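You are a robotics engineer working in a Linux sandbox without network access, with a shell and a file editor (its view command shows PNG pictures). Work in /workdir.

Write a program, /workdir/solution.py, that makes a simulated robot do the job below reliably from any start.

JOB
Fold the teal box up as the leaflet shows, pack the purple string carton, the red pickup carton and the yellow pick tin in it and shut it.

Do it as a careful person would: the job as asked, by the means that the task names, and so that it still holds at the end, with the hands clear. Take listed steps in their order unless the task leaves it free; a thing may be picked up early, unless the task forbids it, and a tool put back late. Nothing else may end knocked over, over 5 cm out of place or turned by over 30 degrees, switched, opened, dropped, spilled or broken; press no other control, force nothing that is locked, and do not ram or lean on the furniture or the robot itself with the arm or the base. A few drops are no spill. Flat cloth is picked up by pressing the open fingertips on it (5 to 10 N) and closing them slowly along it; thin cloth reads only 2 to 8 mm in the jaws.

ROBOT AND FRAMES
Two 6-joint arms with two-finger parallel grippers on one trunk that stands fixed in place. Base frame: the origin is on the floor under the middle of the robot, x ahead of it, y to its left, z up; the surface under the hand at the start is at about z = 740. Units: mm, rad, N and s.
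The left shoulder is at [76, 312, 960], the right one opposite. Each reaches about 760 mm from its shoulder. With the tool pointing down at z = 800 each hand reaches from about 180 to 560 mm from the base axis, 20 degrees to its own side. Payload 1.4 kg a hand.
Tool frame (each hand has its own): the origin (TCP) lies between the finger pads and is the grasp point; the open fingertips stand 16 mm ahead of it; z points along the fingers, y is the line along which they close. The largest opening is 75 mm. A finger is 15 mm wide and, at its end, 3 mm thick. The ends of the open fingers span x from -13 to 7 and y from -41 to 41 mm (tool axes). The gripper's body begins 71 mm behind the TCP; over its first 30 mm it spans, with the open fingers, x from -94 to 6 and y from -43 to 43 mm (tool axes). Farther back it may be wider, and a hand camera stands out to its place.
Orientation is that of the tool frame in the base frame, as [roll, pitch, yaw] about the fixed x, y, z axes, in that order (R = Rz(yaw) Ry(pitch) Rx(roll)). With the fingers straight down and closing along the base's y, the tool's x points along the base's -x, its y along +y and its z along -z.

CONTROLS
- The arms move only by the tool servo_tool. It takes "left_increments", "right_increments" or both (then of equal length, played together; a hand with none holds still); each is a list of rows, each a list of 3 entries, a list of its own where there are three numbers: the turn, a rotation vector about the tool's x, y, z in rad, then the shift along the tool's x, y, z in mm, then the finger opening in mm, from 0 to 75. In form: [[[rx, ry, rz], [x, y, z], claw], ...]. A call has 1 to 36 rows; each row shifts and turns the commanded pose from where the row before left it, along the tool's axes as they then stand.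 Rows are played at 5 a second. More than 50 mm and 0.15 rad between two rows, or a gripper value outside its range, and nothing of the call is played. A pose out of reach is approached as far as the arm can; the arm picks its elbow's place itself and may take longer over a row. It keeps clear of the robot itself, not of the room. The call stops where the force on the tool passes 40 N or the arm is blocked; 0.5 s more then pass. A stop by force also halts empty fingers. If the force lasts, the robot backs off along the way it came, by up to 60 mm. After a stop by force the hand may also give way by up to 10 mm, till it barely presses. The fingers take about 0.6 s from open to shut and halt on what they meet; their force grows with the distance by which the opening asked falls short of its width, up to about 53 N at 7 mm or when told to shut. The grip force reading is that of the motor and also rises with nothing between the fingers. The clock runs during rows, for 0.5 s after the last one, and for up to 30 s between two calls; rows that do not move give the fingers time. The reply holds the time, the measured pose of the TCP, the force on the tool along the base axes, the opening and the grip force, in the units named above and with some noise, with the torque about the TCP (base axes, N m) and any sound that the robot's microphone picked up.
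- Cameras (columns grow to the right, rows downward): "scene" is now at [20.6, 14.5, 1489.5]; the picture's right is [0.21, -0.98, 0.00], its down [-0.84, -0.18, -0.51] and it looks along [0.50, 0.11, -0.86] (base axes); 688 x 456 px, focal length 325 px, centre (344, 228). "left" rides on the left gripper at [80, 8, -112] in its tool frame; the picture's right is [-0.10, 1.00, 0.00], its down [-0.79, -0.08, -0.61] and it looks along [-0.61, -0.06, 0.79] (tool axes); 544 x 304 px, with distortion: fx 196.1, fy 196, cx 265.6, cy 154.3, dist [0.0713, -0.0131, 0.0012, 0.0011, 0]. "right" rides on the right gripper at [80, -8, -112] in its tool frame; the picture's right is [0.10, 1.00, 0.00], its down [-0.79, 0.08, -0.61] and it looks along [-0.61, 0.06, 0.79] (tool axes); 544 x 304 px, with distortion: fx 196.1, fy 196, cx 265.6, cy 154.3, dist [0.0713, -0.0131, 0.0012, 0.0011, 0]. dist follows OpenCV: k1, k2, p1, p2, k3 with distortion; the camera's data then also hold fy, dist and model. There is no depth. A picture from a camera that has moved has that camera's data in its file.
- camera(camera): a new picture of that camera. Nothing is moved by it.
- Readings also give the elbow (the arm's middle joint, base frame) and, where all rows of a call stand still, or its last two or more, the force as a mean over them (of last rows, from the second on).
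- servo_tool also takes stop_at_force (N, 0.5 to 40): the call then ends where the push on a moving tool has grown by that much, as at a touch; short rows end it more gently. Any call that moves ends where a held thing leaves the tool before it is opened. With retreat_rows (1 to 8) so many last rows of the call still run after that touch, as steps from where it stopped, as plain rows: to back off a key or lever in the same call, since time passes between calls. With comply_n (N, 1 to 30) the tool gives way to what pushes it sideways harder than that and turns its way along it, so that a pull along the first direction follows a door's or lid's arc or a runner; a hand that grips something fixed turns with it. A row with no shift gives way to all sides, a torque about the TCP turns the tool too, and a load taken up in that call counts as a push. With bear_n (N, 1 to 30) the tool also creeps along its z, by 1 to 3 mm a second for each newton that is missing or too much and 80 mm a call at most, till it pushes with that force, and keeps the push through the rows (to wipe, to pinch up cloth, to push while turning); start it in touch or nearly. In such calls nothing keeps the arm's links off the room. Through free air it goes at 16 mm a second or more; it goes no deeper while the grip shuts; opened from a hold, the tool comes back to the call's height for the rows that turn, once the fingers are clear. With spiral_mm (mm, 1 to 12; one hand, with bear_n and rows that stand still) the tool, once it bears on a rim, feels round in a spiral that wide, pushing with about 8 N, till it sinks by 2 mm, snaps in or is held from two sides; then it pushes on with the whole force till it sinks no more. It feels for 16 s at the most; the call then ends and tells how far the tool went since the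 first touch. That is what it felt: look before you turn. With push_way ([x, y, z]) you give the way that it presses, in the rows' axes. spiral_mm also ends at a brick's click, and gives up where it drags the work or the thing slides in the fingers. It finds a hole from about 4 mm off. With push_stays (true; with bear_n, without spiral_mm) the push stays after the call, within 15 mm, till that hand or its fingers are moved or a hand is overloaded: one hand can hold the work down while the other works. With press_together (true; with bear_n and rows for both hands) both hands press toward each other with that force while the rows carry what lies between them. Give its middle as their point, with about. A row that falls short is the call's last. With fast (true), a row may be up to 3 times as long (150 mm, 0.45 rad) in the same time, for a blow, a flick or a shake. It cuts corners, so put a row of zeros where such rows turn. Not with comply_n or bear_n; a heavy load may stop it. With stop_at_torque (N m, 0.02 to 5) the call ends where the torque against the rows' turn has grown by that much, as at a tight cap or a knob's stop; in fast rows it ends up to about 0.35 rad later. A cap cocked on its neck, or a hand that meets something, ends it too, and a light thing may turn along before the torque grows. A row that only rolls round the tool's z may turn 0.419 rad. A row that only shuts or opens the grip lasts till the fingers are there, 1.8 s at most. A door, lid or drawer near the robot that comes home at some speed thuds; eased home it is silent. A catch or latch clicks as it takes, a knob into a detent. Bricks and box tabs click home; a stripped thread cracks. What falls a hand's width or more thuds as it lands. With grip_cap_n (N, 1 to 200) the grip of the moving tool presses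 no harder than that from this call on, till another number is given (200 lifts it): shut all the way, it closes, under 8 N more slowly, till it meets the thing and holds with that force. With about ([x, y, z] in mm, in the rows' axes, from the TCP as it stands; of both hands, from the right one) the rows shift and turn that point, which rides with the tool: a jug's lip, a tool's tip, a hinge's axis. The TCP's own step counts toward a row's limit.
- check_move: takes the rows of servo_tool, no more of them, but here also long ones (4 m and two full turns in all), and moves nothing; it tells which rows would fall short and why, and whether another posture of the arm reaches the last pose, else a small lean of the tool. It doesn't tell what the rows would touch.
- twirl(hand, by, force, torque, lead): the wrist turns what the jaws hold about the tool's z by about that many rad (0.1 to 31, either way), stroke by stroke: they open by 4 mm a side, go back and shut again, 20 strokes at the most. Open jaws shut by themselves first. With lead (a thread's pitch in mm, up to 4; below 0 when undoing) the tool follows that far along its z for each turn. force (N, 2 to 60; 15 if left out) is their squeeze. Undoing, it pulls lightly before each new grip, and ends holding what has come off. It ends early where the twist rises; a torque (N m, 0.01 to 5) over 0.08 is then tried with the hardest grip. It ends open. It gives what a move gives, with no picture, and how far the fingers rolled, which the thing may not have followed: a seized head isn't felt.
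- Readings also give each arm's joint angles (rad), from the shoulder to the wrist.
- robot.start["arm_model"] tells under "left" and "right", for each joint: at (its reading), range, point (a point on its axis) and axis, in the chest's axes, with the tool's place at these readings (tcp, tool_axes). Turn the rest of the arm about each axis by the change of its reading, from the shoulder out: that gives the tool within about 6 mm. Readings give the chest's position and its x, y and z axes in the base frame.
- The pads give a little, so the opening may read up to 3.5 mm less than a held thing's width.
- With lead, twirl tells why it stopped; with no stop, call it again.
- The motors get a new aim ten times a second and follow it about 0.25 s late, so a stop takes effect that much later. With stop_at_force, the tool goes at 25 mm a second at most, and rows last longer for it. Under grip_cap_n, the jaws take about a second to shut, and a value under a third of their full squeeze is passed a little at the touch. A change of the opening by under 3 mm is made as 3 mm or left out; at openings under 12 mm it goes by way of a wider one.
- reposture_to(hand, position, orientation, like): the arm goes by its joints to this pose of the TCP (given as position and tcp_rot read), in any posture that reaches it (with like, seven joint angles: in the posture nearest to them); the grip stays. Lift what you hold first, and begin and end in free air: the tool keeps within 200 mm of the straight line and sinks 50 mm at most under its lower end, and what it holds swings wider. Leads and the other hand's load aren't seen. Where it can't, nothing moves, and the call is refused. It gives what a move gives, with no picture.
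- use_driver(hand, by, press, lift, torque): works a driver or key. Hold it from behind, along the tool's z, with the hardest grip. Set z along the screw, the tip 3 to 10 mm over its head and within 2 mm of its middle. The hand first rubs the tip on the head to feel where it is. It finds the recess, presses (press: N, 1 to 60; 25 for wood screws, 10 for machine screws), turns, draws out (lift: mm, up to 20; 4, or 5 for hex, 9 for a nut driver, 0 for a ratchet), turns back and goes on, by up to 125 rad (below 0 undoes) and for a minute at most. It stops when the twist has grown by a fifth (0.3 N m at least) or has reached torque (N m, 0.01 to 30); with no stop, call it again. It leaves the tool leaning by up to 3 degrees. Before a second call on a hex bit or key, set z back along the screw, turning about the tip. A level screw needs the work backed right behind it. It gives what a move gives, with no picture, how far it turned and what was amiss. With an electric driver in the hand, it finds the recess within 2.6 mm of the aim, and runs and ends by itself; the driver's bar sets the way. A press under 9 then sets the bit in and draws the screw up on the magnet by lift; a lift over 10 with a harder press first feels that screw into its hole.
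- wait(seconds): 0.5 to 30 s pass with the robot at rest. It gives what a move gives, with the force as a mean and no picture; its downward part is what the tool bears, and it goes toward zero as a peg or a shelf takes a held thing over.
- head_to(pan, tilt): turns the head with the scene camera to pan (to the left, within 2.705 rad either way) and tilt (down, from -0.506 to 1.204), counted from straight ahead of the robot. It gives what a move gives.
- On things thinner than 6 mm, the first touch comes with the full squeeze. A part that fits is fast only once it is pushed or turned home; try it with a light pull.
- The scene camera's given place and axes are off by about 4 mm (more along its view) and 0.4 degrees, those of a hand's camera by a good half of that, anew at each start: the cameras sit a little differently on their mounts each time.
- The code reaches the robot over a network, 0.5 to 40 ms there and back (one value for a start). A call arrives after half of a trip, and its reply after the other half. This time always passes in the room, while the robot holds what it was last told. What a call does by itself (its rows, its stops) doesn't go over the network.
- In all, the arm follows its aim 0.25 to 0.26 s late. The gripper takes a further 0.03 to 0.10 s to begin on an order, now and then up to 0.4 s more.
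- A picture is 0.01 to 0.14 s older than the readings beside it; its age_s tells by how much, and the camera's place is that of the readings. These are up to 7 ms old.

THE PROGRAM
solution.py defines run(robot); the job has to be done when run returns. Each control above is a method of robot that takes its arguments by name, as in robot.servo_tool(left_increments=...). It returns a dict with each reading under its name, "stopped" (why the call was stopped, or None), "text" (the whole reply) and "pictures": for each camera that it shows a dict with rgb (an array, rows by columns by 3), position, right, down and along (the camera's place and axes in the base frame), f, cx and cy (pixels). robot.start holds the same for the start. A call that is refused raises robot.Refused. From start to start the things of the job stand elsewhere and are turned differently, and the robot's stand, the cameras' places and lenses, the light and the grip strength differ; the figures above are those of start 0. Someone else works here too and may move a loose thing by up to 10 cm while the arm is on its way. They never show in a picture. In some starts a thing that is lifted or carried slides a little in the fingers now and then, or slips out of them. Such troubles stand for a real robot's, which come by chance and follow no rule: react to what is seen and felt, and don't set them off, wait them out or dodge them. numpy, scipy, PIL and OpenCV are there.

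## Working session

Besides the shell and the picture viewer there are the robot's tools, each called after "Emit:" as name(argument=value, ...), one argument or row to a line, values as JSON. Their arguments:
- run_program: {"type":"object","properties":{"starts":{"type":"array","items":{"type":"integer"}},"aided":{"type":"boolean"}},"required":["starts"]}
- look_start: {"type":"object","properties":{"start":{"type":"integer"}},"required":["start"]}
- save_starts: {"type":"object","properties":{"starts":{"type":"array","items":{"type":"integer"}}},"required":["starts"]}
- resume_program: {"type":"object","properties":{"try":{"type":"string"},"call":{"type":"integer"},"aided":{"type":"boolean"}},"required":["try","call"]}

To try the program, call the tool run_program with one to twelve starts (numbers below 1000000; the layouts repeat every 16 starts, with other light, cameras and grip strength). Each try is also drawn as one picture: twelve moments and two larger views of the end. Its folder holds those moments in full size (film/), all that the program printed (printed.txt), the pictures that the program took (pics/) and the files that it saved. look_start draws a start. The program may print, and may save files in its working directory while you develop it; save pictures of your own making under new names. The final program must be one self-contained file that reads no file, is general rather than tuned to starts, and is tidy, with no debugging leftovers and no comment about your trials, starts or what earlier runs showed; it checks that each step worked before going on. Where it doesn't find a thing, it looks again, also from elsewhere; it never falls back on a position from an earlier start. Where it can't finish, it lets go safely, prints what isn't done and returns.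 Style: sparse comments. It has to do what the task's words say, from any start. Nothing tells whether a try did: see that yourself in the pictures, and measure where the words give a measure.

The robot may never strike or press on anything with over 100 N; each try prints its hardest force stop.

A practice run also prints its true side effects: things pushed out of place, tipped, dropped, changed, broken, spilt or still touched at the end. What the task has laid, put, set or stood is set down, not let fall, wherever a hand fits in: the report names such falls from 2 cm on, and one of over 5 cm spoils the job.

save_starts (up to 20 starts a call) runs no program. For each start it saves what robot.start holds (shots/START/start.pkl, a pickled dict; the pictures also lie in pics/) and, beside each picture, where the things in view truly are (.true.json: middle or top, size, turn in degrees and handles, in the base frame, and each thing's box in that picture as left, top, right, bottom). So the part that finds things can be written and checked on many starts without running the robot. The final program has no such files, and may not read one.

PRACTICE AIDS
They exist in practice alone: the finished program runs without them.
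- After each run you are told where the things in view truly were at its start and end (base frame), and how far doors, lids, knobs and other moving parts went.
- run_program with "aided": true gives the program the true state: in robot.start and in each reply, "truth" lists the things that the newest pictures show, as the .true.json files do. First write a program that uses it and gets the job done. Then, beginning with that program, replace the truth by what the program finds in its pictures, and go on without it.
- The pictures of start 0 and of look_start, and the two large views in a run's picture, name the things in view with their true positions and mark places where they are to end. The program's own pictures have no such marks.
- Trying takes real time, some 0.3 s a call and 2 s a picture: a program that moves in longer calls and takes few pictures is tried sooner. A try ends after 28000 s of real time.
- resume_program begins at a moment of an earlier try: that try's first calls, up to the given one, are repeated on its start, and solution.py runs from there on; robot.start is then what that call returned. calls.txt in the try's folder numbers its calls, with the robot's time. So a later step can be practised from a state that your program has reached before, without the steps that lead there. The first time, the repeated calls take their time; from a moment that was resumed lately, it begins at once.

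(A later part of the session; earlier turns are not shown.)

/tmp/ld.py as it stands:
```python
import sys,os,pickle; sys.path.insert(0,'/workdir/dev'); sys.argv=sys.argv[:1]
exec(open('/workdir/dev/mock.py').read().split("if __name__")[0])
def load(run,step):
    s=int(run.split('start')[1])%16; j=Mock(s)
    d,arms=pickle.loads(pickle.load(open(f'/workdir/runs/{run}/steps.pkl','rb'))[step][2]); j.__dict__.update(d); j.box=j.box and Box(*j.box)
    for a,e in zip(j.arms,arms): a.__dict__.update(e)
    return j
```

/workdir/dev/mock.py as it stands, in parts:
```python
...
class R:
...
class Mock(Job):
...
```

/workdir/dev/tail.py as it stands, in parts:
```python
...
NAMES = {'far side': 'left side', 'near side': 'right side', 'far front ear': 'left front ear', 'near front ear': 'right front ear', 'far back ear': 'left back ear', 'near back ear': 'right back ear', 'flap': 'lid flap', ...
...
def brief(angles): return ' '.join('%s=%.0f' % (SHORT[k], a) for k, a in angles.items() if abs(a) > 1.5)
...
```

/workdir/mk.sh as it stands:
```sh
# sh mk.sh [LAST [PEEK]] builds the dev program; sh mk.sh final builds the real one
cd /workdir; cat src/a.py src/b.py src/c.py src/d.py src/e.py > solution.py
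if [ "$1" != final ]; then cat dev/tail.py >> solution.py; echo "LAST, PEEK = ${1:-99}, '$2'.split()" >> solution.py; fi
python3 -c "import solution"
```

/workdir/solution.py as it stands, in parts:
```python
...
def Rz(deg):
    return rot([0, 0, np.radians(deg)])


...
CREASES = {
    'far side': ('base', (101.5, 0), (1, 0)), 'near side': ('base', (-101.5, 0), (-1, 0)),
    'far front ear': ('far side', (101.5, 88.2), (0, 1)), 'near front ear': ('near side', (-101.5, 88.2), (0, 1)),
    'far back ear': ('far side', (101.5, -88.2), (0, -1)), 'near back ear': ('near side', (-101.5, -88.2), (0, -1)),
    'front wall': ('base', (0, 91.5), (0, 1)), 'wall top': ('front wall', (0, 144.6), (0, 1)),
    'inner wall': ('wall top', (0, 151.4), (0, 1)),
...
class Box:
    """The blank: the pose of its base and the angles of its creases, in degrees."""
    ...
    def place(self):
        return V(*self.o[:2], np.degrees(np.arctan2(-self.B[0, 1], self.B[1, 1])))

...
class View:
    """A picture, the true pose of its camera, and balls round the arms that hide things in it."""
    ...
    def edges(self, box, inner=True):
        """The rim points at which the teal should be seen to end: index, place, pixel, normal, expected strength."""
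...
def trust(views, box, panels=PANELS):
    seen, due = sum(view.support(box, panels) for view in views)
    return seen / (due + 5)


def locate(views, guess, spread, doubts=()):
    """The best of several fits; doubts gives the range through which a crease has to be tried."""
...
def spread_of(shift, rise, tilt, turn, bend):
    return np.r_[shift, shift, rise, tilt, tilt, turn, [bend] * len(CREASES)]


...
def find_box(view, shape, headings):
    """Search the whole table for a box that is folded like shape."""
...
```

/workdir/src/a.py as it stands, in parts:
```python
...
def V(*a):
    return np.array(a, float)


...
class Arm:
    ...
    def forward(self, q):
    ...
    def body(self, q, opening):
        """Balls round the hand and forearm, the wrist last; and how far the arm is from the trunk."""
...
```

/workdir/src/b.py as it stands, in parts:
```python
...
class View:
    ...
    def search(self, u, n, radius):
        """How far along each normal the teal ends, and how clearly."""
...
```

Emit:
run_program(
  starts=[1],
  aided=true,
)

```text
start 1: the program ran to its end; ended at 33 s after 466 calls; force stops 0; side effects: none; picture: runs/078_start1/film.png
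truly, at the start (base frame, mm): teal box middle [424.0, -125.0, 741.0], turned -177.0 degrees; purple string carton middle [483.0, 184.0, 750.0], turned -95.0 degrees; teal box inside top [424.0, -127.0, 743.0], turned -177.0 degrees; red pickup carton middle [396.0, 186.0, 753.0], turned -102.0 degrees; yellow pick tin middle [656.0, 148.0, 749.0], turned -2.0 degrees; teal box right side middle [296.0, -132.0, 741.0], turned to -0.0 degrees (shut 90.0, open 0.0); teal box right front ear middle [290.0, -14.0, 741.0], turned to -0.0 degrees (shut 90.0, open 0.0); teal box right back ear middle [302.0, -249.0, 741.0], turned to 0.0 degrees (shut 90.0, open 0.0); teal box front wall middle [418.0, -7.0, 741.0], turned to -0.0 degrees (shut 90.0, open 0.0); teal box wall top middle [416.0, 23.0, 741.0], turned to -0.0 degrees (shut 90.0, open 0.0); teal box inner wall middle [415.0, 52.0, 741.0], turned to -0.0 degrees (shut 90.0, open 0.0); teal box back wall middle [430.0, -243.0, 741.0], turned to -0.0 degrees (shut 90.0, open 0.0); caddy middle [500.0, 440.0, 756.0], turned -90.0 degrees; teal box right lid wing middle [318.0, -366.0, 741.0], turned to 0.0 degrees (shut 90.0, open 0.0); teal box left side middle [552.0, -118.0, 741.0], turned to 0.0 degrees (shut 90.0, open 0.0); teal box left front ear middle [546.0, -1.0, 741.0], turned to -0.0 degrees (shut 90.0, open 0.0)
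truly, at the end (base frame, mm): teal box middle [424.0, -125.0, 741.0], turned -177.0 degrees; purple string carton middle [483.0, 184.0, 750.0], turned -95.0 degrees; teal box inside top [424.0, -127.0, 743.0], turned -177.0 degrees; red pickup carton middle [396.0, 186.0, 753.0], turned -102.0 degrees; yellow pick tin middle [656.0, 148.0, 749.0], turned -2.0 degrees; teal box right lid wing middle [318.0, -366.0, 741.0], turned to 0.0 degrees (shut 90.0, open 0.0); teal box lid flap middle [441.0, -464.0, 741.0], turned to 0.0 degrees (shut 90.0, open 0.0); teal box lid middle [436.0, -356.0, 741.0], turned to 0.0 degrees (shut 90.0, open 0.0); teal box right back ear middle [302.0, -249.0, 741.0], turned to 0.0 degrees (shut 90.0, open 0.0); caddy middle [500.0, 440.0, 756.0], turned -90.0 degrees; teal box back wall middle [430.0, -243.0, 741.0], turned to -0.0 degrees (shut 90.0, open 0.0); teal box left lid wing middle [554.0, -353.0, 741.0], turned to 0.0 degrees (shut 90.0, open 0.0)
truly, parts that move: teal box right side turns from 90 (shut) to 0 (open) degrees: -0 at the start, -0 to -0 on the way, -0 at the end; teal box right front ear turns from 90 (shut) to 0 (open) degrees: -0 at the start, -0 to -0 on the way, -0 at the end; teal box right back ear turns from 90 (shut) to 0 (open) degrees: 0 at the start, 0 to 0 on the way, 0 at the end; teal box front wall turns from 90 (shut) to 0 (open) degrees: -0 at the start, -0 to -0 on the way, -0 at the end; teal box wall top turns from 90 (shut) to 0 (open) degrees: -0 at the start, -0 to -0 on the way, -0 at the end; teal box inner wall turns from 90 (shut) to 0 (open) degrees: -0 at the start, -0 to -0 on the way, -0 at the end; teal box back wall turns from 90 (shut) to 0 (open) degrees: -0 at the start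, -0 to -0 on the way, -0 at the end; teal box right lid wing turns from 90 (shut) to 0 (open) degrees: 0 at the start, 0 to 0 on the way, 0 at the end
```

```bash
cd /workdir; python3 - <<'E'
import pickle,glob,collections,re
D=pickle.load(open(sorted(glob.glob('runs/*/checks.pkl'))[-1],'rb'))
c=collections.Counter(re.sub(r'[\d.]+','#',d[-1])[:130] for d in D)
for k,v in c.most_common(8): print(v,repr(k))
print([d[-1] for d in D if 'body' in d[-1]][0])
E
```

```text
145 'every row is in reach'
16 "right hand would fall short: row #, #, #, #, #, #, #, #, #, #, #, #, #, #, #, #, #, # (row #: the arm would meet the robot's body;"
15 "right hand would fall short: row #, #, #, #, #, # (row #: the arm would meet the robot's body; short by # mm and # rad; no clear p"
14 "right hand would fall short: row #, #, #, #, #, #, #, #, #, #, #, # (row #: the arm would meet the robot's body; short by # mm and"
13 "right hand would fall short: row #, #, #, #, #, #, #, #, #, #, #, #, #, #, #, #, #, #, # (row #: the arm would meet the robot's bo"
13 "right hand would fall short: row #, #, #, #, #, #, #, #, #, # (row #: the arm would meet the robot's body; short by # mm and # rad"
12 "right hand would fall short: row #, #, #, # (row #: the arm would meet the robot's body; short by # mm and # rad; no clear posture"
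12 "right hand would fall short: row #, #, #, #, #, #, #, #, #, #, #, #, #, # (row #: the arm would meet the robot's body; short by # "
right hand would fall short: row 13, 14, 15, 16, 17, 18, 19, 20, 21, 22, 23, 24, 25, 26, 27, 28, 29, 30, 31, 32, 33, 34, 35, 36 (row 13: the arm would meet the robot's body; short by 18.0 mm and 0.052 rad; no clear posture reaches the last pose from here)
```

```bash
cd /workdir; cat > /tmp/t3.py <<'E'
exec(open('/tmp/ld.py').read())
import re
np.set_printoptions(suppress=True, precision=0, linewidth=200)
j=Mock(1); D=pickle.load(open('runs/078_start1/checks.pkl','rb')); B=[]
for name,qs,g,t in D:
    arm=j.left if name=='left' else j.right
    m=re.search(r'short: row (\d+)',t)
    k=int(m.group(1))-1 if m else None
    if m and 'body' not in t.split('(')[1]: print(t[:60], t.split('(')[1][:100]); continue
    gaps=[arm.body(q,g)[1] for q in qs]
    if m: B.append((gaps[k],gaps[k-1],name,qs[k],g))
    elif min(gaps)<-8: print('false alarm %.0f'%min(gaps))
print(len(B), np.percentile([b[0] for b in B],[5,25,50,75,95]))
for a,b,name,q,g in sorted(B,key=lambda b:-b[0])[:110:3]:
    arm=j.left if name=='left' else j.right; p,R,pts,_=arm.forward(q)
    print(name[0],'%.0f %.0f'%(a,b),'elbow',pts[2],'bend',pts[3],'wrist',pts[4],'cam',p+R@V(80,8*arm.side,-112),'tcp',p,g)
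E
python3 /tmp/t3.py | sort | uniq -c | sort -k3 -n -r | cut -c6-170 | head -60
```

```text
Traceback (most recent call last):
  File "/tmp/t3.py", line 4, in <module>
    j=Mock(1); D=pickle.load(open('runs/078_start1/checks.pkl','rb')); B=[]
                             ~~~~^^^^^^^^^^^^^^^^^^^^^^^^^^^^^^^^^^^
FileNotFoundError: [Errno 2] No such file or directory: 'runs/078_start1/checks.pkl'
```

```bash
cd /workdir; sed -i "s#open('runs/078#open('/workdir/runs/078#" /tmp/t3.py; ls runs/078_start1; python3 /tmp/t3.py | cut -c1-170 | head -60
```

```text
calls.txt
checks.pkl
film
film.png
pics
printed.txt
solution.py
right hand would fall short: row 35, 36 (row 35: the arm wou row 35: the arm would meet the other arm; short by 5.0 mm and 0.017 rad; no clear posture reaches th
false alarm -14
false alarm -11
right hand would fall short: row 33, 34, 35, 36 (row 33: the row 33: the arm would meet the other arm; short by 4.0 mm and 0.017 rad; no clear posture reaches th
false alarm -11
false alarm -10
313 [-24. -11.  -2.   5.  54.]
r 149 147 elbow [  52. -227. 1219.] bend [  25.   18. 1165.] wrist [  25.   20. 1091.] cam [ 137.   22. 1167.] tcp [ 189.   34. 1040.] 60.0
l 115 113 elbow [  61.  305. 1223.] bend [  13.   58. 1207.] wrist [  13.   59. 1133.] cam [ 101.  161. 1117.] tcp [ 129.   82. 1008.] 60.0
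r 100 102 elbow [  75. -370. 1207.] bend [  24. -128. 1254.] wrist [  16.  -91. 1190.] cam [   4. -147. 1067.] tcp [  75.  -32. 1040.] 0.0
r 91 91 elbow [  58. -290. 1224.] bend [  24.  -68. 1108.] wrist [  13.    1. 1086.] cam [102.  -6. 984.] tcp [  99.  129. 1010.] 0.0
r 66 64 elbow [  53. -246. 1222.] bend [  23.   -1. 1169.] wrist [  25.  -16. 1096.] cam [  19. -140. 1042.] tcp [100. -73. 953.] 60.0
r 56 57 elbow [  70. -348. 1215.] bend [  19. -109. 1154.] wrist [  16.  -97. 1081.] cam [  -6. -171.  969.] tcp [ 91. -83. 927.] 0.0
r 50 50 elbow [  50. -220. 1217.] bend [  23.  -13. 1076.] wrist [  16.   42. 1027.] cam [108. -31. 959.] tcp [156.  97. 943.] 60.0
r 38 41 elbow [  75. -366. 1209.] bend [  21. -123. 1167.] wrist [  17. -105. 1095.] cam [  97. -199. 1040.] tcp [123. -90. 960.] 0.0
r 33 34 elbow [  62. -312. 1222.] bend [  18.  -78. 1139.] wrist [  16.  -69. 1065.] cam [  28. -170.  976.] tcp [106. -72. 918.] 60.0
r 25 24 elbow [  54. -268. 1224.] bend [  15.  -53. 1098.] wrist [  20.  -80. 1028.] cam [  79. -202. 1030.] tcp [  89. -167.  897.] 0.0
l 20 22 elbow [  60.  300. 1223.] bend [  16.   79. 1111.] wrist [  18.   88. 1038.] cam [ 150.   63. 1020.] tcp [109.  91. 892.] 0.0
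r 18 17 elbow [  42. -167. 1198.] bend [  15.   40. 1056.] wrist [ 18.  16. 986.] cam [ 146.   -6. 1025.] tcp [155. -20. 888.] 0.0
l 17 20 elbow [  56.  204. 1213.] bend [  48.   22. 1038.] wrist [ 49.  58. 973.] cam [ 172.   90. 1022.] tcp [184. 124. 889.] 0.0
r 17 24 elbow [  85. -220. 1216.] bend [ 147.  -18. 1078.] wrist [ 149.  -14. 1005.] cam [  89. -109.  928.] tcp [181. -55. 841.] 0.0
r 16 16 elbow [  48. -209. 1214.] bend [  18.   14. 1102.] wrist [  19.    2. 1029.] cam [-17. -51. 909.] tcp [114. -16. 886.] 0.0
l 15 22 elbow [ 100.  197. 1208.] bend [ 177.    3. 1066.] wrist [176.   5. 992.] cam [ 90.  84. 924.] tcp [180.  47. 826.] 0.0
r 15 17 elbow [  62. -197. 1210.] bend [  66.  -17. 1033.] wrist [ 65. -59. 972.] cam [ 192.  -68. 1018.] tcp [ 202. -130.  896.] 0.0
r 13 12 elbow [  51. -255. 1223.] bend [   9.  -46. 1087.] wrist [  13.  -66. 1016.] cam [  93. -175. 1022.] tcp [ 125. -123.  898.] 60.0
r 13 17 elbow [  53. -370. 1208.] bend [  72. -177. 1047.] wrist [  71. -186.  974.] cam [ 200. -170. 1014.] tcp [ 215. -205.  881.] 60.0
r 10 14 elbow [  83. -239. 1220.] bend [ 154.  -46. 1074.] wrist [ 154.  -47. 1000.] cam [ 65. -98. 911.] tcp [180. -87. 835.] 60.0
l 9 11 elbow [  47.  187. 1207.] bend [  23.  -18. 1061.] wrist [ 27.   9. 993.] cam [ 158.   29. 1020.] tcp [152.  56. 885.] 60.0
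r 9 11 elbow [  51. -341. 1217.] bend [  89. -160. 1045.] wrist [  87. -171.  972.] cam [ 166. -274. 1010.] tcp [ 215. -246.  884.] 0.0
l 8 13 elbow [  72.  198. 1211.] bend [  97.   -2. 1060.] wrist [ 99. -21. 988.] cam [206.  59. 963.] tcp [199. -17. 848.] 60.0
l 7 19 elbow [  90.  225. 1217.] bend [ 168.   29. 1078.] wrist [ 169.   27. 1004.] cam [116. 136. 944.] tcp [172.  70. 837.] 0.0
r 6 9 elbow [  89. -224. 1217.] bend [ 162.  -35. 1066.] wrist [159. -43. 992.] cam [ 235. -150.  961.] tcp [ 197. -104.  837.] 60.0
r 6 11 elbow [  74. -225. 1218.] bend [ 112.  -28. 1065.] wrist [117.  -1. 997.] cam [111. -94. 899.] tcp [185.   4. 839.] 0.0
r 5 10 elbow [  70. -262. 1223.] bend [ 126.  -62. 1081.] wrist [ 124.  -69. 1007.] cam [ 158. -198.  983.] tcp [ 170. -141.  858.] 0.0
r 5 9 elbow [  75. -256. 1223.] bend [ 145.  -53. 1090.] wrist [ 148.  -44. 1016.] cam [ 55. -38. 918.] tcp [172. -40. 846.] 60.0
r 5 11 elbow [ 113. -187. 1202.] bend [ 195.  -14. 1038.] wrist [191. -24. 965.] cam [ 84. -74. 898.] tcp [183. -77. 801.] 0.0
r 4 4 elbow [  58. -292. 1224.] bend [   7.  -86. 1087.] wrist [  14. -113. 1019.] cam [ -22. -231.  963.] tcp [  75. -186.  875.] 0.0
r 4 6 elbow [  88. -384. 1201.] bend [  15. -165. 1098.] wrist [  14. -160. 1024.] cam [  -7. -226.  907.] tcp [  97. -142.  874.] 0.0
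r 3 6 elbow [  58. -323. 1221.] bend [  79. -100. 1103.] wrist [  79.  -96. 1029.] cam [  24. -144.  915.] tcp [ 152. -113.  874.] 0.0
r 3 7 elbow [  60. -290. 1224.] bend [  56.  -61. 1117.] wrist [  56.  -51. 1044.] cam [  68. -165.  972.] tcp [ 82. -69. 874.] 0.0
l 2 6 elbow [  28.  405. 1190.] bend [  99.  173. 1120.] wrist [ 102.  165. 1047.] cam [187. 234. 967.] tcp [109. 166. 875.] 60.0
l 2 6 elbow [  39.  395. 1197.] bend [  88.  169. 1095.] wrist [  97.  128. 1034.] cam [ 93. 202. 920.] tcp [130.  77. 873.] 0.0
r 2 6 elbow [  62. -292. 1224.] bend [ 116.  -69. 1117.] wrist [ 119.  -58. 1044.] cam [  51. -139.  959.] tcp [137. -72. 874.] 0.0
r 2 6 elbow [  85. -213. 1214.] bend [ 139.  -29. 1051.] wrist [146.  -4. 981.] cam [ 148. -108.  895.] tcp [206.  -8. 820.] 0.0
```

```bash
cd /workdir; cat > /tmp/t3.py <<'E'
exec(open('/tmp/ld.py').read())
import re
np.set_printoptions(suppress=True, precision=0, linewidth=200)
j=Mock(1); D=pickle.load(open('/workdir/runs/078_start1/checks.pkl','rb')); B=[]; FREE=[]
def G(arm,q,g):
    pts=arm.forward(q)[2]
    return min(arm.body(q,g)[1], min(pts[3][0],pts[4][0])-24)
for name,qs,g,t in D:
    arm=j.left if name=='left' else j.right
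    m=re.search(r'short: row (\d+)',t)
    k=int(m.group(1))-1 if m else None
    if m and 'body' not in t.split('(')[1]: continue
    gaps=[G(arm,q,g) for q in qs]
    if m: B.append((gaps[k],gaps[k-1],name,qs[k],g))
    FREE += [arm.forward(q)[2][3:5] for q in qs[:k]]
print(len(B), np.percentile([b[0] for b in B],[5,25,50,75,90,95,100]))
for a,b,name,q,g in sorted(B,key=lambda b:-b[0])[:14]:
    arm=j.left if name=='left' else j.right; p,R,pts,_=arm.forward(q)
    print(name[0],'%.0f %.0f'%(a,b),'elbow',pts[2],'bend',pts[3],'wrist',pts[4],'cam',p+R@V(80,8*arm.side,-112),'tcp',p,g)
F=np.array(FREE).reshape(-1,3)
for y0 in range(0,260,30):
    k=(abs(F[:,1])>=y0)&(abs(F[:,1])<y0+30); print(y0, '%.0f'%F[k,0].min(), end=' | ')
E
python3 /tmp/t3.py | cut -c1-170
```

```text
313 [-24. -13.  -6.   1.   7.  13.  40.]
r 40 44 elbow [  59. -359. 1212.] bend [  64. -142. 1083.] wrist [  65.  -78. 1045.] cam [ -1.  16. 974.] tcp [130.  57. 962.] 60.0
r 19 25 elbow [  81. -147. 1187.] bend [ 112.   74. 1070.] wrist [111.  71. 996.] cam [245.  67. 978.] tcp [198.  55. 849.] 60.0
l 18 17 elbow [  60.  309. 1222.] bend [  63.   86. 1105.] wrist [  63.  110. 1035.] cam [ 137.  222. 1016.] tcp [ 87. 199. 889.] 0.0
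r 17 21 elbow [  61. -298. 1223.] bend [ 139. -135. 1047.] wrist [ 132. -151.  975.] cam [ 249. -209. 1010.] tcp [ 242. -238.  875.] 60.0
l 17 20 elbow [  56.  204. 1213.] bend [  48.   22. 1038.] wrist [ 49.  58. 973.] cam [ 172.   90. 1022.] tcp [184. 124. 889.] 0.0
r 17 25 elbow [  74. -239. 1221.] bend [ 119.  -40. 1072.] wrist [122. -26. 999.] cam [ 184. -134.  946.] tcp [183. -45. 840.] 0.0
r 17 24 elbow [  85. -220. 1216.] bend [ 147.  -18. 1078.] wrist [ 149.  -14. 1005.] cam [  89. -109.  928.] tcp [181. -55. 841.] 0.0
r 17 20 elbow [  -8. -405. 1181.] bend [ 117. -210. 1080.] wrist [ 125. -198. 1008.] cam [ 223. -279.  958.] tcp [ 182. -211.  846.] 0.0
r 16 22 elbow [  74. -217. 1216.] bend [ 108.  -19. 1064.] wrist [111.  -0. 993.] cam [ 109. -108.  909.] tcp [186. -18. 839.] 0.0
r 16 14 elbow [ 101. -231. 1217.] bend [ 182.  -95. 1021.] wrist [ 156. -138.  967.] cam [ 151. -259. 1029.] tcp [ 176. -295.  899.] 0.0
l 15 22 elbow [ 100.  197. 1208.] bend [ 177.    3. 1066.] wrist [176.   5. 992.] cam [ 90.  84. 924.] tcp [180.  47. 826.] 0.0
l 15 18 elbow [  51.  332. 1218.] bend [ 106.  137. 1069.] wrist [107. 136. 995.] cam [182. 248. 979.] tcp [188. 190. 853.] 0.0
r 15 18 elbow [  69. -268. 1224.] bend [ 119.  -75. 1069.] wrist [122. -68. 995.] cam [ 245. -115.  967.] tcp [200. -80. 842.] 0.0
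r 15 17 elbow [  62. -197. 1210.] bend [  66.  -17. 1033.] wrist [ 65. -59. 972.] cam [ 192.  -68. 1018.] tcp [ 202. -130.  896.] 0.0
0 15 | 30 3 | 60 -0 | 90 10 | 120 -4 | 150 -12 | 180 -19 | 210 -19 | Traceback (most recent call last):
  File "/tmp/t3.py", line 22, in <module>
    k=(abs(F[:,1])>=y0)&(abs(F[:,1])<y0+30); print(y0, '%.0f'%F[k,0].min(), end=' | ')
                                                              ~~~~~~~~~~^^
    return umr_minimum(a, axis, None, out, keepdims, initial, where)
ValueError: zero-size array to reduction operation minimum which has no identity
```

```bash
cd /workdir; sh mk.sh 99; cat > /tmp/t4.py <<'E'
import sys, glob, pickle, cv2, numpy as np, time
sys.path.insert(0,'/workdir')
from solution import *
def view_of(s): return View({**s['pic'], 'rgb': cv2.imdecode(s['pic']['rgb'], 1)}, s['pose'], s['balls'])
ims=[]
for d,k in (('077_start4',110),('077_start5',126),('077_start1',84)):
    s = pickle.load(open(f'runs/{d}/shots.pkl','rb'))[k]; v=view_of(s); box=Box(*s['box']); tb=s['truth']['teal box']
    print(d, 'guess', box.place, brief(box.angles), 'truth', tb['centre'], tb['yaw']-180)
    t=time.time(); f=find_box(v, box, box.place[2]+np.arange(-60,61,4)); print(' found', f.place, trust([v],f), time.time()-t)
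    T=Box(V(*tb['centre'][:2],740),Rz(tb['yaw']-180),{c: s['truth'].get('teal box '+NAMES.get(c,c),{}).get('now',0) for c in CREASES})
    g=locate([v],T,spread_of(8,.7,.4,3,2.5)); print(' from truth', g.place, trust([v],g))
    im=v.picture['rgb'].copy()
    for u in v.edges(f)[2]: cv2.circle(im,(int(u[0]),int(u[1])),0,(255,0,255))
    ims.append(cv2.resize(im[100:380,120:520],None,fx=1.3,fy=1.3))
cv2.imwrite('/tmp/v.png',np.hstack(ims)[...,::-1])
E
python3 /tmp/t4.py
```

```text
077_start4 guess [ 450. -290.  -10.] fs=89 ns=89 ffe=89 nfe=89 fbe=88 nbe=88 fw=84 wt=88 iw=92 bw=51 lid=48 flap=12 fwg=89 nwg=90 truth [424.0, -138.0, 741.0] -4.0
 found [408. 234. -54.] 0.0028226885920782626 0.47138023376464844
 from truth [ 427.7 -139.9   -4.5] 0.7934338104550114
077_start5 guess [ 423.9 -101.    -3.9] fs=89 ns=89 ffe=89 nfe=89 fbe=88 nbe=88 fw=86 wt=88 iw=92 bw=89 lid=90 flap=88 fwg=85 nwg=90 truth [427.0, 50.0, 741.0] -1.0
 found [ 451.6 -134.2   16.8] 0.3509724937905467 0.7767112255096436
 from truth [429.4  50.2  -1.7] 0.8801155186722359
077_start1 guess [ 403.7 -119.3  -20.5] fs=89 ns=89 ffe=89 nfe=89 fbe=90 nbe=88 fw=89 wt=88 iw=92 bw=13 lid=12 flap=70 fwg=87 nwg=108 truth [411.0, -112.0, 741.0] -21.0
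 found [ 402.2 -118.4  -20.5] 0.8322851656284853 0.8115005493164062
 from truth [ 404.1 -119.   -20.6] 0.8565369930070462
```

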